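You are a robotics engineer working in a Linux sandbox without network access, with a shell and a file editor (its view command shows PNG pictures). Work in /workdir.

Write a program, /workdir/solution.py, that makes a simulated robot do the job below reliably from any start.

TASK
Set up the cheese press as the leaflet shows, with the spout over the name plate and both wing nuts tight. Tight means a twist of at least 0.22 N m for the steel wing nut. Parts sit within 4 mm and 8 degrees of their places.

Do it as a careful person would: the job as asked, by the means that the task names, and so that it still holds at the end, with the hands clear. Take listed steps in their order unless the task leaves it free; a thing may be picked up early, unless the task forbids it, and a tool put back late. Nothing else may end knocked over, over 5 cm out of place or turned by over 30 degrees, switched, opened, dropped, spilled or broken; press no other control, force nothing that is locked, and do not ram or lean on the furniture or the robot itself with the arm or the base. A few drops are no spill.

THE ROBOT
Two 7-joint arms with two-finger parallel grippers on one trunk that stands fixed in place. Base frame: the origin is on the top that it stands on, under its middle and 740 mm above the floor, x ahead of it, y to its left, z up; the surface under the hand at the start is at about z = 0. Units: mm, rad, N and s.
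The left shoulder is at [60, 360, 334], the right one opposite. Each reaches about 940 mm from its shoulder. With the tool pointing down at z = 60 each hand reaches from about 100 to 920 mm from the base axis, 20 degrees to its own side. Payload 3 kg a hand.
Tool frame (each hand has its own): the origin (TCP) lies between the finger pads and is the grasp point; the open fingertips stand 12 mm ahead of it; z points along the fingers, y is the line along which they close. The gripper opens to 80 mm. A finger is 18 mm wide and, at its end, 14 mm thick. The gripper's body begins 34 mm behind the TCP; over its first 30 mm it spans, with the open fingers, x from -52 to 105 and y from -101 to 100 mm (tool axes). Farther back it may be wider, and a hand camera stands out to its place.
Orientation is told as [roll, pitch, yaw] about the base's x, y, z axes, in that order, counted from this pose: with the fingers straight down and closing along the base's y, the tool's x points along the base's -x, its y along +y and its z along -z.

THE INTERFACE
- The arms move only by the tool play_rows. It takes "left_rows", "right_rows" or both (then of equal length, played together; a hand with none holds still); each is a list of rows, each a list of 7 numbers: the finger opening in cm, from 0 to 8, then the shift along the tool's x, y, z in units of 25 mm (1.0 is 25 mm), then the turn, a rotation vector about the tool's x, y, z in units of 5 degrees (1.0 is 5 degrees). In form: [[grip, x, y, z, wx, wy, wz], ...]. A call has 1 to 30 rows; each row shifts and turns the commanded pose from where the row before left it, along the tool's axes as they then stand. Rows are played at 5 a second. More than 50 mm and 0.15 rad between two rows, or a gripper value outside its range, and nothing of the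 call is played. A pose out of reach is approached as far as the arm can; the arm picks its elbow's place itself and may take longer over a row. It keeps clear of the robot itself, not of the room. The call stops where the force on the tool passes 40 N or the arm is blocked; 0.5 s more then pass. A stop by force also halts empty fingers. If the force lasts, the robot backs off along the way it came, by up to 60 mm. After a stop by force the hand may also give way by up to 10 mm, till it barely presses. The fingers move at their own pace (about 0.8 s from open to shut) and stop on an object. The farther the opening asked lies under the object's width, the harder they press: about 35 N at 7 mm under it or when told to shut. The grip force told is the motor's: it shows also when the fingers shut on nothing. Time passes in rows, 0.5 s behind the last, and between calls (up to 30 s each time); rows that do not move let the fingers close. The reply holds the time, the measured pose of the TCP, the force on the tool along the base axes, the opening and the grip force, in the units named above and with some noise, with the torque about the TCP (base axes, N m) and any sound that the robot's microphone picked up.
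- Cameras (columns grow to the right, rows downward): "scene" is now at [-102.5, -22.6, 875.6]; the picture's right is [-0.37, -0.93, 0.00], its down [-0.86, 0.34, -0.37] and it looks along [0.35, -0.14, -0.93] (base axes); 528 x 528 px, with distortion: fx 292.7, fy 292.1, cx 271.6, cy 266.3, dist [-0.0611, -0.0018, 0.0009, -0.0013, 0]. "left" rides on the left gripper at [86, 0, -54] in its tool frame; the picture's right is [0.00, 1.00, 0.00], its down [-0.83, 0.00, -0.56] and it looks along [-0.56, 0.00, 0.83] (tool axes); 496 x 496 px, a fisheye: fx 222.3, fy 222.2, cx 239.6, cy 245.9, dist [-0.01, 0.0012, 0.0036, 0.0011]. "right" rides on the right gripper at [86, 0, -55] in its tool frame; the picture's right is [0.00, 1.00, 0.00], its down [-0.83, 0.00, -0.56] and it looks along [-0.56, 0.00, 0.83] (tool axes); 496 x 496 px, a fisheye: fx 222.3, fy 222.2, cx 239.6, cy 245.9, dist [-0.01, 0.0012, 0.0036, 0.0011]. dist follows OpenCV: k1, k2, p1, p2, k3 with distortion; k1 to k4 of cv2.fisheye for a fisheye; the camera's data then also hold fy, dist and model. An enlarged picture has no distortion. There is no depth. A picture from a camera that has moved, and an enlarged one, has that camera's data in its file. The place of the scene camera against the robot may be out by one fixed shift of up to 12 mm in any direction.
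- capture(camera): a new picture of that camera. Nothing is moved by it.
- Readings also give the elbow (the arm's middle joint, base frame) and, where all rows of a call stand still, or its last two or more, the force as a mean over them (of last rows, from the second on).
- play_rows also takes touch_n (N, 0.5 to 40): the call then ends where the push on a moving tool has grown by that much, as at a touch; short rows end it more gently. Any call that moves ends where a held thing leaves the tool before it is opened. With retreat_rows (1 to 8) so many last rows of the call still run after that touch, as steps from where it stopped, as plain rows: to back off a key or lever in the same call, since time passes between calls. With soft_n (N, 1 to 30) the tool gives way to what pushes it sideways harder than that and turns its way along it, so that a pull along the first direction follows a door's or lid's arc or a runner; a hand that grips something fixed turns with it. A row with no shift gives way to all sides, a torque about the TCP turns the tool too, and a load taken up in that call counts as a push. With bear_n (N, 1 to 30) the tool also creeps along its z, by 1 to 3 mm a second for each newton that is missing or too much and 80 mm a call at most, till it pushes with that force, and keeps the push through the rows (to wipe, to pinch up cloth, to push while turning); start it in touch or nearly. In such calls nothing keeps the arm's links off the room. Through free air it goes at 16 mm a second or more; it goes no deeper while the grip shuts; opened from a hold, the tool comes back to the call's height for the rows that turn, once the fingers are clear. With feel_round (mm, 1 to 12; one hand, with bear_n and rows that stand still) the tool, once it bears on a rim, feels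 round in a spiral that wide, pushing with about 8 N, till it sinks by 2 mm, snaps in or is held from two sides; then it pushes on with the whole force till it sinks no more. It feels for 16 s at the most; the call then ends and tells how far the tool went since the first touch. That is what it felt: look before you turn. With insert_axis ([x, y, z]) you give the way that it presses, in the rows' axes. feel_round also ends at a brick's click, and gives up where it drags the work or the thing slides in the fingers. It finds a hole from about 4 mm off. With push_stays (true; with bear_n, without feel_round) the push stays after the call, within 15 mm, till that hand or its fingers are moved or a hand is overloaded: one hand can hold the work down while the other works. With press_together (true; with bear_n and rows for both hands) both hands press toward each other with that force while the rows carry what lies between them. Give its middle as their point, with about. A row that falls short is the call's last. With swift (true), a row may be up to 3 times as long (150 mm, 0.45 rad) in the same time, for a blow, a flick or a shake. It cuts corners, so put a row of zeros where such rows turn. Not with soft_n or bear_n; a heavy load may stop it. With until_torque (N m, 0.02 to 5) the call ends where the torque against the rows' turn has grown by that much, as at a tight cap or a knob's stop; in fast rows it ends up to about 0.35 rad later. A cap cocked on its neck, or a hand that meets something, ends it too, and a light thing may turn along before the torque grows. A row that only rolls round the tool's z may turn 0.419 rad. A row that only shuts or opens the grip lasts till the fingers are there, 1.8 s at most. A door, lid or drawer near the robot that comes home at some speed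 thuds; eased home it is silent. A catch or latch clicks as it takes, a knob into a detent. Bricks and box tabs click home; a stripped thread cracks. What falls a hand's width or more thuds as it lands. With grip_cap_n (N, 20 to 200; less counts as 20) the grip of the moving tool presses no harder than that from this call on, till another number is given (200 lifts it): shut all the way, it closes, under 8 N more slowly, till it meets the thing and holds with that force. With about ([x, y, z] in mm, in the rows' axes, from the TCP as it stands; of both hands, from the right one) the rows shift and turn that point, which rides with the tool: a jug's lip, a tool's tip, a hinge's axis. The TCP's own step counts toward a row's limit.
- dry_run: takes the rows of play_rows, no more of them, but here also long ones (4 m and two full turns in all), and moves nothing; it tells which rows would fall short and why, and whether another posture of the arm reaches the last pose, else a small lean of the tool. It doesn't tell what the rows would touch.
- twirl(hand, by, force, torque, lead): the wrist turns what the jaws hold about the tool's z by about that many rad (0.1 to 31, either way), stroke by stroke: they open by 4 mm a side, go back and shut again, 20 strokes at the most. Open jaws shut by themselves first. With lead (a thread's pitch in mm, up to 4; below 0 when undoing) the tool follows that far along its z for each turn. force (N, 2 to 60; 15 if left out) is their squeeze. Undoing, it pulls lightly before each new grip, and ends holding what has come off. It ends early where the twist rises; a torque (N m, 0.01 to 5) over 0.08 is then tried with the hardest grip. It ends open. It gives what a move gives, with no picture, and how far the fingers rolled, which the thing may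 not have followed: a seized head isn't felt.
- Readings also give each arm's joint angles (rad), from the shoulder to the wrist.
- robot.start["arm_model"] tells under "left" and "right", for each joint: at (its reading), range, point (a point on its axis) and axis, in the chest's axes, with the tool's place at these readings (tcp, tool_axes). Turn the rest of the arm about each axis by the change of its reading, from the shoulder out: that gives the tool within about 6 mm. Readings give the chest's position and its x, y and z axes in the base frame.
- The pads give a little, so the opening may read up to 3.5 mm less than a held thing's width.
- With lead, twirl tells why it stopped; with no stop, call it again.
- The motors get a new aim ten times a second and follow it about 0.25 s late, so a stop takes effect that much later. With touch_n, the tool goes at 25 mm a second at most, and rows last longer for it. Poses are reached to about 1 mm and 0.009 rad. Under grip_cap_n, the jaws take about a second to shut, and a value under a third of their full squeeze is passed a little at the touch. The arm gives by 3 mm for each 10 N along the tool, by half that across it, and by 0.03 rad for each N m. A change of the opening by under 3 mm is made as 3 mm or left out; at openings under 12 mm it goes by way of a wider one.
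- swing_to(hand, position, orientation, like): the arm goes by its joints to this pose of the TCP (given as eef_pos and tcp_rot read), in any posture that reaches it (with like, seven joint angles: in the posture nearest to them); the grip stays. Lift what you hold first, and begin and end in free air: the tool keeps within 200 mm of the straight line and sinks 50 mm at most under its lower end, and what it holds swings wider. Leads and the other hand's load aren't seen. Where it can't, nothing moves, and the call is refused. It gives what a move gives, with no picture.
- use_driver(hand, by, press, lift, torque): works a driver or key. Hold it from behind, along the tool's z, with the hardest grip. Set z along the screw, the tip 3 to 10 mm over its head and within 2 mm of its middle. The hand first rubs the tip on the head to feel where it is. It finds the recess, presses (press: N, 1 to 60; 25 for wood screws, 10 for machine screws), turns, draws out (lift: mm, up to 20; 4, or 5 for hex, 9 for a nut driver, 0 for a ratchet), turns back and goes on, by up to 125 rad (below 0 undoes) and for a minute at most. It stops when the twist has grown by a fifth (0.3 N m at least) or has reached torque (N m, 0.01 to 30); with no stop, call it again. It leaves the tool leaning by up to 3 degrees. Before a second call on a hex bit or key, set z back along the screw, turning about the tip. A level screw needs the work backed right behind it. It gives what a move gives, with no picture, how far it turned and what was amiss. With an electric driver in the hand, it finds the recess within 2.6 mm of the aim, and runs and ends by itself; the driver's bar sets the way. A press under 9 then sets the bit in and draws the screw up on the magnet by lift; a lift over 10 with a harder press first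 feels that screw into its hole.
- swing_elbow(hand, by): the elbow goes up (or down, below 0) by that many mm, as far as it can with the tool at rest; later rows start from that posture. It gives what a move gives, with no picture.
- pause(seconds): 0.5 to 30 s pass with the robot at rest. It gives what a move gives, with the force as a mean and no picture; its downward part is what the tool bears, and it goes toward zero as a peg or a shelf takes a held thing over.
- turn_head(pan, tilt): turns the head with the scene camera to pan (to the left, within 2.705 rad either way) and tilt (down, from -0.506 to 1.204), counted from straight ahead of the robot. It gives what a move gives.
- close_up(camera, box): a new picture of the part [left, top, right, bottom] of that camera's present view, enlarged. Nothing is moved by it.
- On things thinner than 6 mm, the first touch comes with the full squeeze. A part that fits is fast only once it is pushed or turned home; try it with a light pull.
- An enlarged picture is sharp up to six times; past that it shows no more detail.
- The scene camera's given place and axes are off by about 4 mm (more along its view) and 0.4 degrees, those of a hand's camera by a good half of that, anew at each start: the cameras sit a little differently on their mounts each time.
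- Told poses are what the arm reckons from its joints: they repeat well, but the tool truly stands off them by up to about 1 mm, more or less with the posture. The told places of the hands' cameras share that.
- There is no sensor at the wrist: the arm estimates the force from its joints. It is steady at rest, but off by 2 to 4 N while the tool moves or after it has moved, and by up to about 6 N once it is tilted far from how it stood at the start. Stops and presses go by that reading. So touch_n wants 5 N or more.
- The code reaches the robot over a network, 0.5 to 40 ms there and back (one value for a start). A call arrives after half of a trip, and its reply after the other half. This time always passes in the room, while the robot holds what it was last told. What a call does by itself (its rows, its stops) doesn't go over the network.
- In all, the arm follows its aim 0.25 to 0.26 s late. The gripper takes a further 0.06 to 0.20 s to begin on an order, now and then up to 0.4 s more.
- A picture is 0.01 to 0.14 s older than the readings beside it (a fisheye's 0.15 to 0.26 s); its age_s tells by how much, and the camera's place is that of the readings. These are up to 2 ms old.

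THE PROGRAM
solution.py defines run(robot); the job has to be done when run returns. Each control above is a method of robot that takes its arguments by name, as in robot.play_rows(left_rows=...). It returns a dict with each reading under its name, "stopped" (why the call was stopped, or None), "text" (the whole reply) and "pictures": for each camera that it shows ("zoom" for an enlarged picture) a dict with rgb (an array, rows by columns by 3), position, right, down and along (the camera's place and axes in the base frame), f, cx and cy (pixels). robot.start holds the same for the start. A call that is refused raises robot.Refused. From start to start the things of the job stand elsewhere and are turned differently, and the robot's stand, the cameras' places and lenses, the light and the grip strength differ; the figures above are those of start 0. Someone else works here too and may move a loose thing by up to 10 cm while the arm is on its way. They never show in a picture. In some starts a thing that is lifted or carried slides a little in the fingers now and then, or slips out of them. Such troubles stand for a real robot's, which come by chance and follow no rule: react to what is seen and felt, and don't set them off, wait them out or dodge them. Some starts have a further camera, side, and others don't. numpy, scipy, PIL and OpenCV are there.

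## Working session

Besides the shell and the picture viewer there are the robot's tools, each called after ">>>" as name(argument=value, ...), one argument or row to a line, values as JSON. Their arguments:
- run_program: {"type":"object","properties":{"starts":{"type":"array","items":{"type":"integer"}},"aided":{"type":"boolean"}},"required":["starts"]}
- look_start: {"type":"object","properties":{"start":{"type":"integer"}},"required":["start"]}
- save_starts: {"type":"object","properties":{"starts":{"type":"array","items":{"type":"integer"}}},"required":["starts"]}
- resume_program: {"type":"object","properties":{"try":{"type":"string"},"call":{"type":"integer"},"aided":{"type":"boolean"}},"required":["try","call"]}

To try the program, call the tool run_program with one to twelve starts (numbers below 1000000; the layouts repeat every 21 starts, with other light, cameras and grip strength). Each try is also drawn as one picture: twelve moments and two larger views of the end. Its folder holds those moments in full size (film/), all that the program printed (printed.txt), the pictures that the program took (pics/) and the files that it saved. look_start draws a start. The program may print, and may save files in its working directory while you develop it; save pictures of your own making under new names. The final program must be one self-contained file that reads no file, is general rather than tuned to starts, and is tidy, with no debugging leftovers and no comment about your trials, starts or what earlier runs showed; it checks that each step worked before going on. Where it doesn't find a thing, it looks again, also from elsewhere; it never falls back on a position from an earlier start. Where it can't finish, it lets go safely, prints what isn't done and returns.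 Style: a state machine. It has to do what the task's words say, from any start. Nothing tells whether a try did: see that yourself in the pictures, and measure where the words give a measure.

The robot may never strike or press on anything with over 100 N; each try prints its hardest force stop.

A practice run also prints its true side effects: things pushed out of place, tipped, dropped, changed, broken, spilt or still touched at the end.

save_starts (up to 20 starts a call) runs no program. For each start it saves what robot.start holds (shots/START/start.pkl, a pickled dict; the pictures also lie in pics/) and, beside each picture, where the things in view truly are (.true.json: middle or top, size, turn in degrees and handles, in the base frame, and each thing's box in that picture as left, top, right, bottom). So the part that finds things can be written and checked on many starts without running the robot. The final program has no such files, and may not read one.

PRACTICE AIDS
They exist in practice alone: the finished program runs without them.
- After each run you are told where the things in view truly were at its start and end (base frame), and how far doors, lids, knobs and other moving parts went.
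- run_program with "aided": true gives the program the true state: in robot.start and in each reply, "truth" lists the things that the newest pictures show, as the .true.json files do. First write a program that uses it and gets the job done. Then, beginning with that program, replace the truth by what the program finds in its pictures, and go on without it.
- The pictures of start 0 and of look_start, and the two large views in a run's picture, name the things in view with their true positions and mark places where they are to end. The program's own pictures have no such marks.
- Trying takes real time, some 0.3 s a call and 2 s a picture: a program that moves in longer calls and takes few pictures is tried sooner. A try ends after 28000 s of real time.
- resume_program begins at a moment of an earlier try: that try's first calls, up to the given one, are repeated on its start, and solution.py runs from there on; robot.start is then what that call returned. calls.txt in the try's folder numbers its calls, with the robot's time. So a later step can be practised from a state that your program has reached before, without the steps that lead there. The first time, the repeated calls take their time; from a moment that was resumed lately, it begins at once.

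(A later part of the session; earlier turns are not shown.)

```bash
cd /workdir && for s in 3 5 8 11 18 20; do echo "== $s"; awk '/=forced/{f=1} f' runs/042_start$s/log.txt | grep -E '=forced|=grip|!!|STATE (level|lay|recover|finish|give|carry|grasp)|=plan|=refit' | sed -E 's/\[0\.[0-9]+(, -?[0-9.]+)+\]//; s/ \[ ?-?[0-9. -]{28,}\]//g' | cut -c1-170 | grep -v '=refit' | head -48; done
```

```text
== 3
=forced grasp cost 3.9 closing axis [-0.26  0.   -0.97]
=plan wing nut left cost 13.3 (1.7 6.8) RELAY grasp [0. 6. 9.] lean 1.49
STATE grasp call 286 t274 placed 0 setbacks 0
STATE carry call 296 t284 placed 0 setbacks 0
=grip wing nut  [0.7 7.6 6. ] at [ 199.5 -293.2   98.3] err [2.5 0.8 0.3] yaw -142/-114.0 tilt 90/95
STATE lay_down call 303 t292 placed 0 setbacks 0
=grip wing nut  [0.7 7.6 6. ] at [620.2 360.2 100.7] err [ 2.2  1.2 -0.3] yaw -135/-107.0 tilt 90/95
=forced grasp cost 2.0 closing axis [-0. -0.  1.]
=plan wing nut right cost 9.8 (0.1 7.2) RELAY grasp [0. 5. 9.] lean 1.57
STATE grasp call 344 t335 placed 0 setbacks 0
STATE carry call 354 t349 placed 0 setbacks 0
=grip wing nut  [ 2.2 -7.4  3.7] at [215.1 135.4  99.5] err [ 0.1 -0.6  0.5] yaw 179/179.0 tilt 90/90
STATE lay_down call 358 t351 placed 0 setbacks 0
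=grip wing nut  [ 2.2 -7.4  3.7] at [200.1 120.1 100.8] err [-0.9 -0.9  0.8] yaw -180/-180.0 tilt 90/91
=forced grasp cost 3.9 closing axis [ 0.97 -0.    0.26]
=plan wing nut right cost 11.6 (2.0 4.9) RELAY grasp [-0.  6. 16.] lean 1.86
STATE level call 394 t387 placed 0 setbacks 0
=forced grasp cost 3.5 closing axis [-1. -0. -0.]
=plan wing nut right cost 10.2 (1.2 4.9) RELAY grasp [ 0.  7. 13.] lean 2.07
STATE grasp call 420 t416 placed 0 setbacks 1
STATE carry call 430 t426 placed 0 setbacks 1
=grip wing nut  [-14.4  -0.7  -0.4] at [195.7 121.9  97.6] err [-0.3 -1.1 -0.4] yaw 177/175.0 tilt 119/118
STATE lay_down call 435 t434 placed 0 setbacks 1
=grip wing nut  [-14.4   0.3  -1.1] at [ 528.2 -271.   100.1] err [0.2 0.  1.1] yaw -45/-47.0 tilt 119/119
=forced grasp cost 4.3 closing axis [ 0.87 -0.    0.5 ]
=plan wing nut right cost 11.9 (0.0 6.7) RELAY grasp [ 0.  5. 15.] lean 1.57
=forced grasp cost 3.5 closing axis [ 1. -0. -0.]
=plan wing nut right cost 10.7 (1.8 4.7) RELAY grasp [ 0.  7. 13.] lean 2.07
STATE grasp call 481 t480 placed 0 setbacks 0
STATE carry call 491 t490 placed 0 setbacks 0
=grip wing nut  [13.5 -0.8  0.3] at [ 525.4 -271.9   96.6] err [-1.6 -0.9 -0.4] yaw -47/-47.0 tilt 119/118
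STATE lay_down call 497 t498 placed 0 setbacks 0
=grip wing nut  [13.5 -0.8  0.3] at [198.7 120.3  98.7] err [-1.3  0.3 -0.3] yaw -90/-90.0 tilt 119/118
STATE finish call 505 t506 placed 0 setbacks 0
!! The cheese press is set up, and both wing nuts are tight.
== 5
=forced grasp cost 6.7 closing axis [ 0.71 -0.    0.71]
=plan wing nut right cost 16.9 (2.8 6.8) RELAY grasp [-0.  7. 13.] lean 1.19
STATE grasp call 296 t289 placed 0 setbacks 0
STATE carry call 306 t303 placed 0 setbacks 0
=grip wing nut  [ -0.5 -10.4   9.1] at [ 82.7 154.6  97.4] err [ 1.7 -2.4 -0.6] yaw 171/-177.0 tilt 91/92
STATE lay_down call 310 t306 placed 0 setbacks 0
=grip wing nut  [  2.5 -10.1   4.7] at [169.6 210.4 101.7] err [-1.4 -3.6  1.7] yaw 135/147.0 tilt 107/92
=forced grasp cost 2.7 closing axis [ 0.97  0.   -0.26]
=plan wing nut right cost 17.9 (4.8 8.8) RELAY grasp [ 0.  5. 16.] lean 1.57
STATE level call 348 t341 placed 0 setbacks 0
!! level: no arm can get there
STATE recover call 348 t341 placed 0 setbacks 2
=forced grasp cost 4.4 closing axis [-1.  0. -0.]
=plan wing nut left cost 14.6 (4.6 4.6) RELAY grasp [ 0.  7. 14.] lean 2.37
STATE level call 377 t370 placed 0 setbacks 2
!! level: no arm can get there
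STATE recover call 377 t370 placed 0 setbacks 4
=forced grasp cost 3.6 closing axis [ 0.26 -0.    0.97]
=plan wing nut right cost 9.2 (0.4 4.6) RELAY grasp [0. 6. 9.] lean 1.49
STATE grasp call 411 t408 placed 0 setbacks 4
STATE carry call 420 t422 placed 0 setbacks 4
=grip wing nut  [-5.  -8.2  7. ] at [282.4 -82.5  97. ] err [ 0.4  1.5 -1. ] yaw -61/-61.0 tilt 89/90
STATE lay_down call 424 t425 placed 0 setbacks 4
=grip wing nut  [-5.  -8.2  7. ] at [410.3  30.4  98.5] err [ 1.3  1.4 -1.5] yaw -90/-90.0 tilt 90/91
!! lay_down: the right arm was hindered: stopped in row 3 (right hand): the force on the tool passed its limit at 45 N (the readings are from after the stop); the command
STATE recover call 428 t427 placed 0 setbacks 5
STATE carry call 430 t431 placed 0 setbacks 5
!! carry: the wing nut has slipped out
STATE recover call 432 t432 placed 0 setbacks 6
=forced grasp cost 4.4 closing axis [-1. -0. -0.]
=plan wing nut left cost 16.1 (4.9 5.8) RELAY grasp [-0.  9. 12.] lean 2.37
STATE grasp call 467 t474 placed 0 setbacks 6
STATE carry call 477 t484 placed 0 setbacks 6
=grip wing nut  [-21.   -1.6   7.6] at [175.2 215.8  93.5] err [ 1.2 15.8 -2.5] yaw 147/99.0 tilt 63/76
STATE lay_down call 487 t493 placed 0 setbacks 6
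=grip wing nut  [-22.3  -3.7  13.5] at [ 289.8 -120.2  102. ] err [ -2.2  -6.2 -15. ] yaw -90/-106.0 tilt 91/107
=forced grasp cost 5.9 closing axis [-0.71 -0.    0.71]
=plan wing nut left cost 16.4 (3.2 6.8) RELAY grasp [ 0.  6. 13.] lean 1.78
STATE grasp call 528 t535 placed 0 setbacks 0
STATE carry call 538 t545 placed 0 setbacks 0
=grip wing nut  [-13.3  -4.6   2.2] at [ 323.  -129.5   98.1] err [0.  6.5 0.1] yaw 86/-129.0 tilt 90/90
STATE lay_down call 546 t552 placed 0 setbacks 0
=grip wing nut  [-13.3  -4.6   2.2] at [ 259.8 -151.7  104.7] err [ 5.8  1.3 -1.3] yaw 0/151.0 tilt 119/102
=forced grasp cost 5.0 closing axis [ 0.71 -0.    0.71]
=plan wing nut left cost 15.0 (0.0 9.5) RELAY grasp [ 0.  5. 13.] lean 1.57
STATE grasp call 589 t596 placed 0 setbacks 0
STATE carry call 597 t604 placed 0 setbacks 0
=grip wing nut  [11.6  1.9  7.4] at [ 251.1 -148.8   97.8] err [-1.9  4.2 -0.2] yaw -84/175.0 tilt 81/97
== 8
=forced grasp cost 5.5 closing axis [-0.97  0.12  0.23]
=plan wing nut right cost 10.6 (0.1 4.1) RELAY grasp [-0.  8. 11.] lean 1.78
STATE grasp call 251 t252 placed 0 setbacks 0
STATE carry call 262 t264 placed 0 setbacks 0
!! carry: the wing nut has slipped out
STATE recover call 264 t264 placed 0 setbacks 1
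=forced grasp cost 4.2 closing axis [-1.  0. -0.]
=plan wing nut right cost 20.7 (5.3 10.3) RELAY grasp [-0.  7. 17.] lean 1.02
STATE level call 292 t294 placed 0 setbacks 1
!! level: no arm can get there
STATE recover call 292 t294 placed 0 setbacks 3
=forced grasp cost 4.2 closing axis [-1.  0. -0.]
=plan wing nut right cost 20.7 (5.2 10.3) RELAY grasp [-0.  7. 17.] lean 1.02
STATE level call 323 t337 placed 0 setbacks 3
!! level: no arm can get there
STATE recover call 323 t337 placed 0 setbacks 5
=forced grasp cost 4.4 closing axis [ 1. -0.  0.]
=plan wing nut right cost 19.2 (5.9 7.8) RELAY grasp [-0.  7. 19.] lean 0.77
STATE grasp call 359 t383 placed 0 setbacks 5
STATE carry call 369 t393 placed 0 setbacks 5
=grip wing nut  [ 6.6  0.1 19.2] at [ 537.3 -759.8   98.3] err [-0.7  0.2  0.3] yaw -95/-95.0 tilt 90/90
!! carry: there is no way to put the wing nut down
STATE recover call 372 t394 placed 0 setbacks 6
STATE carry call 374 t399 placed 0 setbacks 6
=grip wing nut  [ 6.6  0.1 19.2] at [ 536.9 -760.1  198.3] err [-0.1 -0.1  0.3] yaw -95/-95.0 tilt 90/90
!! carry: there is no way to put the wing nut down
STATE recover call 377 t400 placed 0 setbacks 7
STATE carry call 379 t403 placed 0 setbacks 7
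!! carry: the wing nut has slipped out
STATE recover call 381 t404 placed 0 setbacks 8
=plan wing nut right cost 19.3 (8.0 0.0) press grasp [-0. 11. 13.] lean 1.27
STATE grasp call 419 t451 placed 0 setbacks 8
STATE carry call 428 t460 placed 0 setbacks 8
=grip wing nut  [-10.2   0.8  14. ] at [ 152.7 -246.9   98.4] err [-2.3 -0.9 -0.6] yaw 98/98.0 tilt 92/90
!! carry: the right arm was hindered: stopped (right hand): the held thing left the tool; the commanded pose is now the measured one
STATE recover call 434 t466 placed 0 setbacks 9
=plan wing nut right cost 7.0 (4.8 0.3) press grasp [ 0.  4. 22.] lean 0.30
!! approach: the wing nut is not where it was seen
STATE give_up call 463 t500 placed 0 setbacks 10
!! Not done: the wing nut is not in place; the wing nut is not in place; the drip tray is not in place; the follower is not in place; the pusher is not in place; the beam
== 11
=forced grasp cost 4.4 closing axis [-0.97 -0.    0.26]
=plan wing nut left cost 12.3 (3.8 3.3) RELAY grasp [-0.  7. 16.] lean 2.10
STATE grasp call 255 t254 placed 0 setbacks 0
STATE carry call 265 t264 placed 0 setbacks 0
=grip wing nut  [-16.3  -4.5  -2.1] at [ 255.8 -171.8   98.7] err [ 0.8  1.2 -0.3] yaw -65/-64.0 tilt 90/90
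STATE lay_down call 273 t272 placed 0 setbacks 0
=grip wing nut  [-16.3  -4.5  -2.1] at [408.   30.2 104.2] err [-0.   1.2  0.2] yaw -90/-89.0 tilt 119/119
=forced grasp cost 6.5 closing axis [-0.97  0.12  0.23]
=plan wing nut left cost 16.6 (3.9 5.6) RELAY grasp [ 0.  9. 11.] lean 1.54
=forced grasp cost 5.2 closing axis [-0.97  0.12  0.23]
=plan wing nut left cost 10.3 (1.0 3.6) RELAY grasp [ 0.  8. 12.] lean 2.36
STATE grasp call 317 t313 placed 0 setbacks 0
STATE carry call 326 t323 placed 0 setbacks 0
=grip wing nut  [-13.5  -3.9  -2.7] at [407.4  28.8  96.9] err [ 0.4  0.8 -0.1] yaw -90/-89.0 tilt 119/118
STATE lay_down call 330 t326 placed 0 setbacks 0
=grip wing nut  [-13.5  -3.9  -2.7] at [ 348.7 -208.5   99.6] err [ 0.7  0.5 -0.4] yaw -135/-134.0 tilt 119/119
=forced grasp cost 2.7 closing axis [ 0.97 -0.    0.26]
=plan wing nut left cost 9.2 (0.1 5.6) RELAY grasp [ 0.  5. 16.] lean 1.57
STATE level call 365 t364 placed 0 setbacks 0
=forced grasp cost 4.2 closing axis [-0.97  0.12  0.23]
=plan wing nut left cost 8.7 (0.1 3.9) RELAY grasp [ 0.  7. 12.] lean 2.07
STATE grasp call 392 t395 placed 0 setbacks 1
STATE carry call 400 t403 placed 0 setbacks 1
=grip wing nut  [-14.3  -3.7  -0.1] at [ 350.9 -208.7   97. ] err [0.9 0.3 0. ] yaw -130/-128.0 tilt 117/118
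STATE lay_down call 404 t407 placed 0 setbacks 1
=grip wing nut  [-14.3  -3.7  -0.1] at [ 350.3 -207.6  100. ] err [ 0.3  0.4 -0. ] yaw 180/-178.0 tilt 118/120
=forced grasp cost 3.5 closing axis [-1. -0. -0.]
=plan wing nut left cost 7.7 (0.4 3.1) RELAY grasp [ 0.  7. 13.] lean 2.07
STATE level call 439 t441 placed 0 setbacks 0
=forced grasp cost 5.8 closing axis [-0.5  -0.42 -0.76]
=plan wing nut left cost 10.3 (0.2 3.6) RELAY grasp [0. 5. 8.] lean 2.07
STATE grasp call 466 t468 placed 0 setbacks 1
STATE carry call 474 t477 placed 0 setbacks 1
=grip wing nut  [ 4.4  8.7 -0.4] at [ 351.7 -208.7   96.9] err [ 1.7 -4.7 -0.1] yaw -116/-121.0 tilt 119/104
STATE lay_down call 479 t483 placed 0 setbacks 1
=grip wing nut  [0.3 8.7 5.6] at [404.9  29.8  93.5] err [-4.1 -6.2 -6.5] yaw -135/-139.0 tilt 119/104
STATE finish call 489 t492 placed 0 setbacks 0
!! The cheese press is set up, and both wing nuts are tight.
== 18
=forced grasp cost 2.9 closing axis [-0. -0.  1.]
=plan wing nut right cost 9.6 (0.2 5.5) RELAY grasp [0. 6. 9.] lean 1.57
STATE grasp call 258 t265 placed 0 setbacks 0
STATE carry call 268 t279 placed 0 setbacks 0
=grip wing nut  [-3.  -8.6  5.2] at [ 431.3 -552.    98.3] err [-2.7 -1.   0.3] yaw 53/53.0 tilt 90/90
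STATE lay_down call 274 t286 placed 0 setbacks 0
=grip wing nut  [-3.3 -7.6  5.6] at [348.7 120.4 100.7] err [0.7 2.4 0.7] yaw -91/-90.0 tilt 90/90
=forced grasp cost 5.9 closing axis [-0.71  0.   -0.71]
=plan wing nut left cost 14.9 (2.2 6.1) RELAY grasp [-0.  6. 13.] lean 1.78
STATE grasp call 312 t324 placed 0 setbacks 0
STATE carry call 321 t333 placed 0 setbacks 0
=grip wing nut  [-14.2   1.3   1.9] at [349.1 118.7  98.3] err [3.1 5.7 0.3] yaw -134/-77.0 tilt 90/94
!! carry: there is no way to put the wing nut down
STATE recover call 324 t334 placed 0 setbacks 1
STATE carry call 326 t339 placed 0 setbacks 1
=grip wing nut  [-15.4  -1.1   8.1] at [348.8 118.6 176.2] err [ 3.8  4.6 -1.8] yaw -134/-77.0 tilt 65/94
!! carry: there is no way to put the wing nut down
STATE recover call 329 t340 placed 0 setbacks 2
STATE carry call 331 t345 placed 0 setbacks 2
=grip wing nut  [-17.1  -0.9   6.4] at [349.6 118.  256. ] err [ 4.6  4.  -2. ] yaw -138/-77.0 tilt 74/94
STATE lay_down call 343 t357 placed 0 setbacks 2
=grip wing nut  [-17.1  -0.9   6.4] at [ 591.7 -150.7  109.9] err [-0.3 -6.7 -0.1] yaw 90/139.0 tilt 119/128
=forced grasp cost 4.7 closing axis [-1. -0. -0.]
=plan wing nut right cost 13.9 (2.3 3.9) RELAY grasp [ 0.  8. 12.] lean 1.77
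STATE grasp call 382 t398 placed 0 setbacks 0
STATE carry call 391 t408 placed 0 setbacks 0
=grip wing nut  [-14.1  -0.5   6. ] at [ 224.3 -586.    98.6] err [-2.7 -0.   0.6] yaw 101/104.0 tilt 90/90
STATE lay_down call 402 t422 placed 0 setbacks 0
=grip wing nut  [-14.1  -0.5   6. ] at [350.7 121.5  99.7] err [-0.3 -2.5  0.7] yaw -180/-177.0 tilt 119/119
=forced grasp cost 6.7 closing axis [ 0.71  0.   -0.71]
=plan wing nut right cost 13.3 (0.3 5.8) RELAY grasp [ 0.  7. 13.] lean 1.19
=forced grasp cost 4.3 closing axis [-0.26  0.46  0.85]
=plan wing nut right cost 8.6 (0.0 3.9) RELAY grasp [0. 4. 7.] lean 2.07
STATE grasp call 447 t470 placed 0 setbacks 0
STATE carry call 455 t479 placed 0 setbacks 0
=grip wing nut  [ 0.7 -6.2 -1.2] at [352.5 125.7  97.4] err [-1.5 -1.3  0.4] yaw 165/169.0 tilt 119/116
STATE lay_down call 459 t482 placed 0 setbacks 0
=grip wing nut  [ 0.7 -6.2 -1.2] at [349.6 121.6 101. ] err [-0.4 -1.4  1. ] yaw -180/-176.0 tilt 119/115
STATE finish call 469 t492 placed 0 setbacks 0
!! The cheese press is set up, and both wing nuts are tight.
== 20
=forced grasp cost 3.9 closing axis [ 0.97 -0.    0.26]
=plan wing nut left cost 9.5 (0.0 4.7) RELAY grasp [-0.  6. 16.] lean 1.86
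STATE grasp call 263 t254 placed 0 setbacks 0
STATE carry call 271 t263 placed 0 setbacks 0
=grip wing nut  [17.2 -3.9  1. ] at [ 347.3 -309.4   98.4] err [ 1.3  0.6 -0.6] yaw -92/-89.0 tilt 90/90
STATE lay_down call 277 t271 placed 0 setbacks 0
=grip wing nut  [17.2 -3.9  1. ] at [ 412.  -269.8  105. ] err [-1.   0.2  0. ] yaw 90/92.0 tilt 119/119
=forced grasp cost 5.2 closing axis [1. 0. 0.]
=plan wing nut right cost 10.8 (0.5 4.6) RELAY grasp [-0. 10. 12.] lean 1.52
STATE level call 313 t305 placed 0 setbacks 0
=forced grasp cost 4.7 closing axis [ 1. -0. -0.]
=plan wing nut left cost 10.5 (0.2 4.6) RELAY grasp [ 0.  9. 12.] lean 2.37
STATE grasp call 343 t338 placed 0 setbacks 1
STATE carry call 353 t348 placed 0 setbacks 1
=grip wing nut  [14.4 -0.4 -1.5] at [ 408.5 -269.1   96.9] err [-1.5  0.9 -0.1] yaw 90/85.0 tilt 119/118
STATE lay_down call 360 t358 placed 0 setbacks 1
=grip wing nut  [14.4 -0.4 -1.5] at [ 407.6 -270.1   98.3] err [ 1.6 -0.1  0.3] yaw -90/-95.0 tilt 119/118
=forced grasp cost 5.9 closing axis [ 0.97 -0.12 -0.23]
=plan wing nut left cost 12.0 (0.0 5.3) RELAY grasp [ 0.  9. 11.] lean 1.54
=forced grasp cost 3.5 closing axis [ 1. -0. -0.]
=plan wing nut left cost 8.5 (0.0 4.7) RELAY grasp [ 0.  7. 13.] lean 2.07
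STATE grasp call 403 t401 placed 0 setbacks 0
STATE carry call 411 t411 placed 0 setbacks 0
=grip wing nut  [13.9 -0.   0.8] at [ 406.1 -270.3   95.9] err [ 0.1 -0.3 -1.1] yaw -89/-95.0 tilt 119/118
STATE lay_down call 417 t417 placed 0 setbacks 0
=grip wing nut  [13.9 -0.   0.8] at [589.8 298.2  98.5] err [ 0.8  0.2 -0.5] yaw 0/-5.0 tilt 119/118
=forced grasp cost 2.7 closing axis [ 0.97 -0.    0.26]
=plan wing nut left cost 22.6 (9.4 6.9) RELAY grasp [ 0.  5. 16.] lean 1.57
!! approach: the left arm was hindered: it fell short of its aim
STATE recover call 454 t456 placed 0 setbacks 1
=forced grasp cost 2.7 closing axis [ 0.97  0.   -0.26]
=plan wing nut left cost 10.5 (0.3 6.7) RELAY grasp [ 0.  5. 16.] lean 1.57
STATE level call 483 t489 placed 0 setbacks 1
=forced grasp cost 5.9 closing axis [0.97 0.12 0.23]
=plan wing nut right cost 16.5 (5.0 4.7) RELAY grasp [-0.  9. 11.] lean 1.54
STATE grasp call 516 t525 placed 0 setbacks 2
STATE carry call 526 t535 placed 0 setbacks 2
=grip wing nut  [10.1 -3.8  9.6] at [115.5 195.5  97.4] err [-0.5 -0.5 -0.6] yaw 79/78.0 tilt 90/92
STATE lay_down call 532 t542 placed 0 setbacks 2
=grip wing nut  [10.1 -3.8  9.6] at [ 412.  -269.3   99.5] err [-0.  -0.3 -0.5] yaw 90/90.0 tilt 119/121
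STATE finish call 542 t553 placed 0 setbacks 0
!! The cheese press is set up, and both wing nuts are tight.
```

```bash
cd /workdir && cat dev/res.py; cat mk.sh; cat runs/041_start129/printed.txt; grep -n -i 'left the tool\|thud' runs/041_start129/calls.txt | head; wc -l runs/041_start129/calls.txt; sed -n 1,5p runs/041_start129/calls.txt | cut -c1-200; cat /tmp/c1.py /tmp/c2.py
```

```text
# usage: python3 dev/res.py RUN CALL  -> writes dev/resume.py
import pickle,sys
S=pickle.load(open(f'/workdir/runs/{sys.argv[1]}/states.pkl','rb'))
if len(sys.argv)<3: print([(n,s) for n,s,_ in S]); sys.exit()
s=[s for s in S if s[0]==int(sys.argv[2]) and (len(sys.argv)<4 or s[1]==sys.argv[3])][0]
open('/workdir/dev/resume.py','w').write('RESUME=_pickle.loads(%r)\n'%pickle.dumps(s)); print(s[:2])
#!/bin/sh
# usage: sh mk.sh [dev files...]
cd /workdir
python3 - "$@" <<'PY'
import glob,sys
parts=[open(f).read().rstrip('\n') for f in sorted(glob.glob('src/*.py'))]+[open('dev/'+f).read() for f in sys.argv[1:]]
open('solution.py','w').write('\n\n\n'.join(parts)+'\n')
PY
approach: the drip tray is not where it was seen
carry: the right arm was hindered: stopped (right hand): the held thing left the tool; the commanded pose is now the measured one
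grasp: the jaws missed the curd hoop
grasp: the fingers do not get round the curd hoop
choose: no arm can move the curd hoop
grasp: the fingers do not get round the curd hoop
grasp: the fingers do not get round the curd hoop
grasp: the fingers do not get round the curd hoop
grasp: the fingers do not get round the curd hoop
grasp: the fingers do not get round the curd hoop
grasp: the fingers do not get round the curd hoop
Not done: the curd hoop is not in place; the follower is not in place; the pusher is not in place; the beam is not in place; the spring is not in place; the spring is not in place; the wing nut is not in place; the wing nut is not in place; the wing nuts are not known to be tight
659 runs/041_start129/calls.txt
1 1.2 s play_rows
2 2.3 s play_rows
3 4.5 s swing_to
4 6.8 s swing_to
5 7.6 s play_rows
import sys; sys.argv=['x']; __name__='m'
exec(open('/workdir/dev/mock.py').read())
exec('def breakdown'+open('/workdir/dev/off.py').read().split('def breakdown')[1].split('print=')[0])
def scene(base,leaf,n=8,table=580):
    j=job_of(0,[dict(name='canning jar',centre=[690,280,84],size=[90,90,168])]); r=j.room; r.table=table
    r.base=Thing(BASE,flat(base[0],base[1],0,np.radians(base[2]))); r.leaflet=Thing(LEAFLET,flat(leaf[0],leaf[1],0,np.radians(leaf[2])))
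    r.placed=[Thing(s.kind,r.base.pose@s.seat,1,True) for s in STEPS[:n]]
    return j
exec(open('/tmp/c1.py').read())
j=scene((284,-100,6),(602,-322,-82))
for name,pose in (('orig',flat(155,-245,0,np.radians(98))@NUT.rests[0].pose),('wings',flat(170,-247,0,np.radians(74))@ON_WINGS.pose),('wings2',flat(170,-247,0,np.radians(254))@ON_WINGS.pose),('flat',flat(170,-247,0,np.radians(74))@NUT.rests[0].pose)):
    nut=Thing(NUT,pose); j.room.loose=[nut]; j.planner.solids=j.room.solids()
    for lee in (0,6,14):
        j.planner.leeway=lee
        for k,idle in enumerate(IDLE):
            for h in j.hands:
                P=j.chooser.picks(h,STEPS[-1],nut,NUT.grasps,idle)
                if P: print(name,lee,k,h.side,len(P),'best cost %.1f'%min(r.cost+g.cost for r,g,_ in P),[(round(g.cost,1),g.seats) for g in dict.fromkeys(g for _,g,_ in P)][:6],P[0][0].entry)
```

```bash
cd /workdir && cat src/i_room.py; cat dev/aid.py
```

```text
# ---------------------------------------------------------------------------------------------
# The hand cameras
# ---------------------------------------------------------------------------------------------
CAMERA = np.array([86.0, 0.0, -54.0])
# The borders of one finger's black pad in the tool frame, with the jaws wide open.
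PAD_LINES = np.array([[(7.5, 50.1, -3.95), (8.0, 49.75, 8.1)], [(5.8, 48.95, -4.9), (-8.7, 48.95, -4.9)],
                      [(7.45, 43, 10.6), (7.45, 48, 10.6)], [(-9.95, 42, -4.85), (-9.95, 48, -4.85)]])
PADS = marks(*(line(a * (1, side, 1), b * (1, side, 1), NONE, NONE, 0.6) for a, b in PAD_LINES for side in (1, -1)))


class Eye:
    """A hand's camera, with the shift that corrects its told place."""

    def __init__(self, hand):
        self.hand, self.shift = hand, NONE

    def view(self, picture):
        return View.of(picture, self.hand.pose.R @ self.shift, gripper_shape(self.hand.gap).at(self.hand.pose))

    def wide(self):
        self.hand.link.call("pause", seconds=0.5)
        return self.view(self.hand.link.call("capture", camera=self.hand.side)["pictures"][self.hand.side])

    def zoom(self, wide, points):
        pixels, last = wide.project(points)[0], len(wide.tone) - 1
        half = np.clip(np.ptp(pixels, axis=0).max() / 2, 25, last / 2)
        middle = np.clip((pixels.min(0) + pixels.max(0)) / 2, half, last - half)
        region = [int(value) for value in (*(middle - half), *(middle + half))]
        return self.view(self.hand.link.call("close_up", camera=self.hand.side, box=region)["pictures"]["zoom"])

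    def views(self, wide, shape, margin):
        """An enlarged view of the shape if it shows small; else the wide one, and enlarged ones of its small pieces."""
        def small(hulls, size):
            grown = [np.vstack([hull + shift for shift in circle(margin, 0, 4)]) for hull in hulls]
            shown = [(points, *wide.project(points)) for points in grown]
            return [self.zoom(wide, points) for points, pixels, inside in shown
                    if inside.all() and np.ptp(pixels, axis=0).max() < size]

        return small([shape.corners], 200) or [wide, *small(shape.hulls, 80)]

    def plan_view(self):
        wide = self.wide()
        x, y = wide.camera.p[:2].round()
        outward = 1 if self.hand.side == "left" else -1
        tiles = [self.zoom(wide, circle(325, 0, 8, x + dx, y + outward * dy)[1::2])
                 for dx in (-170, 230) for dy in (-480, -90, 300)]
        return plan_view([wide, *tiles], (-100, 900), (y - 660, y + 660))

    def calibrate(self):
        """Finds the camera's true place from where it sees the open fingers."""
        self.hand.jaws(80)
        self.shift = NONE
        view = self.zoom(self.wide(), self.hand.pose.apply([(0, -58, 0), (0, 58, 0)]))
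        view.cover, tool = NOTHING, self.hand.pose
        guesses = [tool @ flat(0.83 * up - 0.56 * far, y, 0.56 * up + 0.83 * far)
                   for far in (-10, -5, 0, 5, 10) for y in (-6, -3, 0, 3, 6) for up in (-6, -3, 0, 3, 6)]
        fit = max((refine(PADS, guess, [view], np.array([4, 4, 4, 0, 0, 0.0]), 2.0, tool.R) for guess in guesses),
                  key=lambda fit: fit.match)
        if fit.match < 0.7:
            raise Trouble(f"the {self.hand.side} camera does not show the fingers")
        self.shift = -tool.inverse().apply(fit.pose.p)


# ---------------------------------------------------------------------------------------------
# What is known of the room
# ---------------------------------------------------------------------------------------------
BACK_WALL = prism(1275, 0, 0, 2000, 0, (500, 2000))
WALL_SHELF = prism(1160, 0, 520, 2000, 0, (500, 2000))
UNSURVEYED = prism(400, 0, 0, 270, 0, (250, 2000))


class Room:
    def __init__(self):
        self.table = None
        self.leaflet = None
        self.base = None
        self.clutter = []
        self.loose = []
        self.placed = []
        self.doubted = []

    @property
    def press(self):
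        return [self.base, *self.placed]

    @property
    def things(self):
        return [thing for thing in (self.leaflet, *self.press, *self.loose) if thing]

    def cover(self, *left_out):
        return together(thing.shape for thing in self.things if thing not in left_out)

    def solids(self):
        """The solids that the arms keep clear of, by the thing that they belong to."""
        solids = {thing: thing.solids for thing in (*self.loose, *self.placed)}
        rest = UNSURVEYED if self.table is None else prism(0, self.table + WALL_GAP + 1000, 0, 2000, 0, (2000, 1000))
        solids["room"] = [BACK_WALL, WALL_SHELF, rest, *self.clutter]
        if self.base:
            solids["board"], solids["rods"] = self.base.solids[:1], self.base.solids[1:]
            solids["pegs"] = [prism(*peg[:2], 0, PEG_TOP, 4) for peg in self.base.pose.apply(PEGS)]
        if self.leaflet:
            pose = self.leaflet.pose
            solids["leaflet"] = [prism(*pose.p[:2], 0, 268, 4, (214, 96.5), pose.yaw, 0.58)]
        return solids

    def move_press(self, change):
        for thing in self.press:
            thing.pose = change @ thing.pose

    def fit_press(self, views, reach, cover=NOTHING):
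        """Fits the base with all that is on it; it counts as moved only if it is seen well."""
        pose = self.base.pose
        whole = together(thing.shape for thing in self.press).at(pose.inverse())
        fit = locate(whole, [pose], views, reach, ON_TABLE, cover + self.cover(*self.press), PULL)
        if fit.match > SEEN and fit.count > 40:
            self.move_press(fit.pose @ pose.inverse())
            return True
        return False

    def greyness(self, view, side):
        """By how much the middle of a long side of the base is less yellow than its ends; nan if it is hidden."""
        def yellowness(xs):
            points = self.base.pose.apply([(x, side * (BOARD_HALF[1] + 2), z) for x in xs for z in (11, 16, 21)])
            pixels, shown = view.project(points)
            shown &= ~(view.cover + self.cover(self.base)).hides(view.camera.p, points)
            return np.median(sample(view.tone, pixels[None, shown])[0, :, 2]) if shown.mean() > 0.3 else np.nan

        return yellowness([*range(-112, -66, 4), *range(68, 113, 4)]) - yellowness(range(-44, 45, 4))

    def refit(self, thing, views, reach):
        """Fits a thing to close views near where it was seen, in its other rests too; tells whether it is there."""
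        kind, cover = thing.kind, self.cover(thing, *([self.base] if thing.on_press else []))
        spot = flat(*thing.middle[:2])

        def fit_near(guesses):
            freedom = ROUND_ON_TABLE if kind.is_round and abs(guesses[0].R[2, 2]) > 0.99 else ON_TABLE
            rough = locate(kind.shape, guesses if freedom[5] else guesses[:1], views, reach, freedom, cover)
            return refine(kind.shape, rough.pose, views, freedom, 2, cover=cover)

        own = spot.inverse() @ thing.pose
        fit = fit_near([spot @ flat(0, 0, 0, yaw * reach / kind.size) @ own for yaw in (0, -0.6, 0.6)])
        rests = [own] if thing.on_press else [rest.pose for rest in kind.rests]
        for rest in rests if fit.match < SURE else ():
            other = fit_near([spot @ spin @ rest for spin in yaws(int(kind.size))])
            fit = other if other.match > fit.match + 0.05 else fit
        doubts = sum(k is kind and np.linalg.norm(p - thing.middle) < 15 for k, p in self.doubted)
        if fit.match < kind.least_match * 0.9 ** doubts:
            return False
        thing.pose = fit.pose
        if kind is TRAY:
            spout = locate(SPOUT, [fit.pose @ spin for spin in yaws(90)], views, 2, ROUND_ON_TABLE / 10,
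                           cover + PAN.at(fit.pose))
            if spout.match > SURE and spout.count > 22:
                thing.pose = flat(*fit.pose.p, heading(SPOUT.at(spout.pose).corners.mean(0) - fit.pose.p) + np.pi / 2)
        return True

    def survey(self, views, wanted):
        """Finds the base, the wanted kinds and what else stands on the table."""
        charts = [Chart(view) for view in views]
        if self.table is None:
            self.table = charts[0].left_edge()
        self.loose, self.clutter, known = [], [], []

        def look_for(kind, count=1):
            found = pick_out(kind, count, charts, self.table, known, self.doubted) if count else []
            known.extend(found)
            return found

        self.leaflet = next(iter(look_for(LEAFLET)), self.leaflet)
        if self.base is None:
            self.base = next(iter(look_for(BASE)), None)
        elif not self.fit_press(views, 8):
            for base in pick_out(BASE, 1, charts, self.table, known):
                turned = wrap(base.pose.yaw - self.base.pose.yaw, np.pi)
                self.move_press(flat(*base.pose.p, self.base.pose.yaw + turned) @ self.base.pose.inverse())
        if self.base:
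            known.extend(thing for thing in self.press if thing not in known)
            for chart in charts:
                chart.account_for(together(thing.shape for thing in self.press), 6)
        for kinds, width in (((TRAY, HOOP, BEAM, FOLLOWER), 62), ((SPRING, NUT, PUSHER), 18)):
            for kind in kinds:
                self.loose += look_for(kind, wanted.count(kind))
            self.clutter += [solid for chart in charts for solid in chart.clutter(self.table, width)]

    def free_spots(self, thing, count):
        """Well spread places on the table with room for the thing, each with its cost."""
        spots = np.array([(x, y, 10.0) for x in range(170, 621, 30) for y in range(-660, 661, 30)])
        solids = [solid for owner, own in self.solids().items() if owner is not thing for solid in own]
        free = prism_distance(spots, solids + ROBOT_SOLIDS) - thing.kind.size
        cost = (np.linalg.norm(spots[:, :2] - (400, 0.4 * self.base.pose.p[1]), axis=1) / 130
                + np.maximum(0, 70 - free) / 25)
        cost[(free < 15) | ~on_table(spots, self.table, thing.kind.size + 60)] = np.inf
        found = []
        while len(found) < count and np.isfinite(cost.min()):
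            best = cost.argmin()
            found.append((spots[best, :2], cost[best]))
            cost[np.linalg.norm(spots - spots[best], axis=1) < 110] = np.inf
        return found


import time as _time, pickle as _pickle
np.set_printoptions(precision=2,suppress=True,linewidth=200)
_LOG=[None]; _N=[0]; _P=[0]; _REC=[]; _SNAP=[]; _JOB=[None]; _ST=['']
KINDS={'cheese press leaflet':LEAFLET,'press base':BASE,'drip tray':TRAY,'curd hoop':HOOP,'press beam':BEAM,'follower disc':FOLLOWER,'press spring':SPRING,'steel wing nut':NUT,'pusher block':PUSHER}
BYNAME={k.name:k for k in KINDS.values()}
def log(*a):
    if _LOG[0] is None: _LOG[0]=open('log.txt','w')
    print(*a,file=_LOG[0],flush=True)
_print=print
def print(*a,**k):
    _print(*a,**k)
    if 'file' not in k: log('!!',*a)
_call=Link.call
def _logged(self,name,**kw):
    _N[0]+=1
    try: r=_call(self,name,**kw)
    except Trouble as e:
        log('  #%d'%_N[0],name,'REFUSED',e,kw if name=='swing_to' else ''); raise
    if r.get('truth'): self.truth=r['truth']
    if name in('capture','close_up'):
        _P[0]+=1; log('  #%d pic %d %s'%(_N[0],_P[0],kw))
        _REC.append(dict(tag=_ST[0],call=_N[0],cam=kw['camera'],zoom=name=='close_up',truth=r.get('truth'),snap=snapshot(_JOB[0]),readings={k:v for k,v in self.readings.items() if k.startswith(('left_','right_'))}))
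    h=kw.get('hand') or ('left' if 'left_rows' in kw else 'right' if 'right_rows' in kw else None)
    if h and h+'_eef_pos' in r:
        ex=[l[:130] for l in r['text'].split('\n') if not l.startswith(('stops so far','left_','right_','chest','head','time','left joints','right joints'))]
        opt={k:v for k,v in kw.items() if k not in('left_rows','right_rows','hand','position','orientation','like')}
        log('  #%d %s %s t%.1f p%s r%s F%s T%s g%.1f/%.0f'%(_N[0],name[:5],h[0],r['time'],r[h+'_eef_pos'],r[h+'_tcp_rot'],r[h+'_wrist_force'],r[h+'_wrist_torque'],r[h+'_finger_gap'],r[h+'_grasp_force']),opt or '',ex or '', 'qerr %.2f'%np.abs(np.array(r[h+'_joint angles'])-kw['like']).max() if 'like' in kw else '',np.array(r[h+'_joint angles']) if 'like' in kw else '')
    return r
Link.call=_logged
def _pp(p): return None if p is None else (p.p.tolist(),p.R.tolist())
def _up(p): return None if p is None else Pose(np.array(p[0]),np.array(p[1]))
def _tp(t): return None if t is None else (t.kind.name,_pp(t.pose),t.on_press)
def _tu(t): return None if t is None else Thing(BYNAME[t[0]],_up(t[1]),1.0,t[2])
def snapshot(j):
    r=j.room; p=j.plan
    return dict(table=r.table,leaflet=_tp(r.leaflet),base=_tp(r.base),clutter=[tuple(map(float,c)) for c in r.clutter],loose=[_tp(t) for t in r.loose],placed=[_tp(t) for t in r.placed],
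      doubted=[(k.name,q.tolist()) for k,q in r.doubted],shift=[j.eyes[h].shift.tolist() for h in j.hands],opening=[h.opening for h in j.hands],aims=[_pp(h.aim) for h in j.hands],
      flags={k:(list(v) if isinstance(v,list) else v) for k,v in vars(j).items() if isinstance(v,(bool,int,float)) or k=='to_tighten'},poses={k:_pp(getattr(j,k)) for k in('aim','grip','grip_seen')},
      plan=p and dict(thing=_tp(p.thing),index=r.loose.index(p.thing) if p.thing in r.loose else None,pose=_pp(p.pose),grasp=_pp(p.grasp),side=p.pick.hand.side,pick=p.pick.entry.tolist(),idle=p.pick.idle.tolist(),put=p.put.entry.tolist(),to_press=p.to_press))
def restore(j,s):
    r=j.room; r.table=s['table']; r.leaflet=_tu(s['leaflet']); r.base=_tu(s['base']); r.clutter=list(s['clutter']); r.loose=[_tu(t) for t in s['loose']]; r.placed=[_tu(t) for t in s['placed']]
    r.doubted=[(BYNAME[k],np.array(q)) for k,q in s['doubted']]
    for h,sh,o,a in zip(j.hands,s['shift'],s['opening'],s['aims']): j.eyes[h].shift=np.array(sh); h.opening=o; h.aim=_up(a); h.load=Load(h.gap)
    for k,v in s['flags'].items(): setattr(j,k,v)
    for k,v in s['poses'].items(): setattr(j,k,_up(v))
    p=s['plan']
    if p:
        h=next(h for h in j.hands if h.side==p['side']); t=_tu(p['thing']) if p['index'] is None else r.loose[p['index']]
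        j.plan=Plan(0,next(x for x in STEPS[len(r.placed):] if x.kind is t.kind) if len(r.placed)<9 else STEPS[-1],t,_up(p['pose']),_up(p['grasp']),Reach(h,0,np.array(p['pick']),np.array(p['idle']),0),Reach(h,0,np.array(p['put']),np.array(p['idle']),0),p['to_press'])
        if j.grip: h.load=t.kind.load(j.grip,h.gap)
    j.planner.solids=r.solids()
def vs(kind,pose):
    T=[t for t in getattr(_JOB[0].link,'truth',None) or [] if KINDS.get(t['name']) is kind]; m=pose.apply(kind.middle)
    if not T: return 'at %s'%m.round(1)
    t=min(T,key=lambda t:np.linalg.norm(t['centre']-m))
    return 'at %s err %s yaw %.0f/%s tilt %.0f/%s'%(m.round(1),(m-t['centre']).round(1),np.degrees(pose.yaw),t['yaw'],np.degrees(np.arccos(np.clip(pose.R[2,2],-1,1))),t['tilt'])
def _wrap(cls,name,after):
    f=getattr(cls,name)
    def g(self,*a,**k):
        r=f(self,*a,**k); after(self,r,*a); return r
    setattr(cls,name,g)
_LAST=[None]
_refine=refine
def refine(*a,**k):
    _LAST[0]=_refine(*a,**k); return _LAST[0]
_locate=locate
def locate(shape,guesses,views,reach,*a,**k):
    f=_locate(shape,guesses,views,reach,*a,**k); _LAST[0]=f
    if _ST[0]!='survey': log('   locate m%.2f n%.0f moved %s %.1fdeg'%(f.match,f.count,(f.pose.p-guesses[0].p).round(1),np.degrees(wrap(f.pose.yaw-guesses[0].yaw))))
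    return f
_wrap(Room,'refit',lambda s,r,t,*a:log('=refit',t.kind.name,r,'m%.2f n%.0f'%(_LAST[0].match,_LAST[0].count),vs(t.kind,t.pose)))
_wrap(Room,'fit_press',lambda s,r,*a:log('=press',r,vs(BASE,s.base.pose)))
_wrap(Room,'greyness',lambda s,r,v,side:log('=grey',side,r))
_wrap(Room,'survey',lambda s,r,*a:[log('=found',t.kind.name,'%.2f'%t.match,vs(t.kind,t.pose)) for t in s.things]+[log('=clutter',s.table,np.array(s.clutter).round(0).tolist())])
_wrap(Job,'fit_in_hand',lambda s,r,*a:_FH.append(round(float(r.match),2)))
_FH=[]
def _gl(s,r,*a):
    log('=grip',s.plan.thing.kind.name,_FH,s.grip.p.round(1),vs(s.plan.thing.kind,s.hand.pose@s.grip)); _FH.clear()
_wrap(Job,'check_grip',_gl)
_wrap(Job,'let_in',lambda s,r,*a:log('=let_in',s.step.kind.name,r,'foot %.1f'%s.hand.pose.apply(s.grip.p)[2]))
_wrap(Job,'fork_over',lambda s,r,n:log('=nut',vs(NUT,n.pose),'z %.1f'%n.pose.p[2]))
_wrap(Fork,'stroke',lambda s,r,*a:log('=stroke',a,'%.2f'%r[0],r[1],'z %.1f'%s.nut.pose.p[2]))
_wrap(Job,'choose',lambda s,r:log('=plan',s.plan.thing.kind.name,s.hand.side,'cost %.1f (%.1f %.1f)'%(s.plan.cost,s.plan.pick.cost,s.plan.put.cost),'press' if s.plan.to_press else 'RELAY','grasp',s.plan.grasp.p.round(0),'lean %.2f'%np.arccos(-s.plan.grasp.R[2,2]),s.plan.pick.entry,s.plan.put.entry))
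def _state(name):
    f=getattr(Job,name)
    def g(self):
        _ST[0]=name; _SNAP.append((_N[0],name,snapshot(self))); t=_time.process_time()
        log('STATE',name,'call',_N[0],'t%.0f'%self.link.readings['time'],'placed',len(self.room.placed),'setbacks',self.setbacks)
        try: return f(self)
        finally: log('   cpu %s %.1f'%(name,_time.process_time()-t))
    setattr(Job,name,g)
for _s in State:
    if _s is not State.DONE: _state(_s.name.lower())
RANGES=[[-2.86234, 2.86234], [-1.72788, 1.72788], [-2.86234, 2.86234], [0.10472, 3.03687], [-2.86234, 2.86234], [-0.57596, 3.12414], [-3.64774, 2.07694]]
RESUME=None
def _dump():
    _pickle.dump(_REC,open('rec.pkl','wb')); _pickle.dump(_SNAP,open('states.pkl','wb'))
def guard(seconds):
    import threading,os,sys
    def stop():
        _print('GUARD: out of real time',flush=True); _dump()
        import faulthandler; faulthandler.dump_traceback(file=sys.stdout); sys.stdout.flush(); os._exit(3)
    t=threading.Timer(seconds,stop); t.daemon=True; t.start()
GUARD=3600
def run(robot):
    guard(GUARD)
    robot.start.setdefault('arm_model',{h:{'range':RANGES} for h in('left','right')})
    job=_JOB[0]=Job(robot); job.link.truth=robot.start.get('truth')
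    if RESUME:
        _N[0],name,snap=RESUME; restore(job,snap); job.start=lambda:State[name.upper()]
    try: job.run()
    finally:
        _dump()
        if robot.start.get('truth') is not None: log('END',[(t['name'],t['centre'],t['yaw'],t['tilt']) for t in job.link.call('capture',camera='scene')['truth']])
```

```bash
cd /workdir && sed -n 85,150p runs/041_start129/calls.txt | paste -sd' ' | fold -w 220; ls runs/041_start129 runs/041_start129/film | head -40; grep -n pause runs/041_start129/calls.txt | awk '{print $1,$2}' | head -40 | paste -sd' '
```

```text
85 93.6 s play_rows 86 94.3 s play_rows 87 95.9 s play_rows 88 97.0 s play_rows 89 97.9 s play_rows 90 98.9 s pause 91 98.9 s capture 92 98.9 s close_up 93 101.3 s play_rows 94 102.3 s pause 95 102.3 s capture 96 102.3 s
 close_up 97 104.0 s swing_to 98 105.9 s swing_to 99 107.8 s swing_to 100 110.7 s swing_to 101 111.7 s pause 102 111.7 s capture 103 111.7 s close_up 104 112.8 s play_rows 105 115.5 s play_rows 106 116.5 s pause 107 116.
5 s capture 108 116.6 s close_up 109 117.8 s play_rows 110 118.5 s play_rows 111 119.2 s play_rows 112 119.9 s play_rows 113 122.2 s play_rows 114 123.0 s play_rows 115 123.7 s play_rows 116 125.1 s play_rows 117 125.8 s
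 play_rows 118 126.7 s play_rows 119 127.7 s play_rows 120 129.0 s play_rows 121 130.0 s pause 122 130.0 s capture 123 130.0 s close_up 124 132.3 s play_rows 125 142.8 s swing_to 126 147.9 s swing_to 127 150.8 s swing_to
 128 152.1 s play_rows 129 153.1 s pause 130 153.1 s capture 131 153.1 s close_up 132 154.2 s play_rows 133 160.7 s play_rows 134 163.4 s play_rows 135 164.4 s pause 136 164.4 s capture 137 164.4 s close_up 138 166.2 s p
lay_rows 139 166.9 s play_rows 140 168.4 s play_rows 141 169.5 s play_rows 142 170.4 s play_rows 143 171.4 s pause 144 171.4 s capture 145 171.4 s close_up 146 175.4 s play_rows 147 176.4 s pause 148 176.4 s capture 149 
177.9 s swing_to 150 178.9 s swing_to
runs/041_start129:
calls.txt
film
film.png
pics
printed.txt
solution.py

runs/041_start129/film:
00_0s.png
01_35s.png
02_60s.png
03_101s.png
04_129s.png
05_169s.png
06_218s.png
07_273s.png
08_342s.png
09_483s.png
10_594s.png
11_730s.png
6:6 8.6 10:10 11.4 14:14 14.2 23:23 17.8 35:35 33.8 41:41 42.3 46:46 47.7 49:49 52.4 55:55 65.2 64:64 68.6 76:76 85.7 81:81 91.1 90:90 98.9 94:94 102.3 101:101 111.7 106:106 116.5 121:121 130.0 129:129 153.1 135:135 164.4 143:143 171.4 147:147 176.4 153:153 182.8 162:162 195.2 170:170 197.9 181:181 210.8 186:186 216.1 193:193 222.8 197:197 226.0 203:203 233.2 207:207 237.9 220:220 250.8 227:227 262.7 232:232 267.7 241:241 274.9 245:245 277.9 248:248 282.8 252:252 288.5 260:260 291.4 271:271 304.8 276:276 308.2
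```

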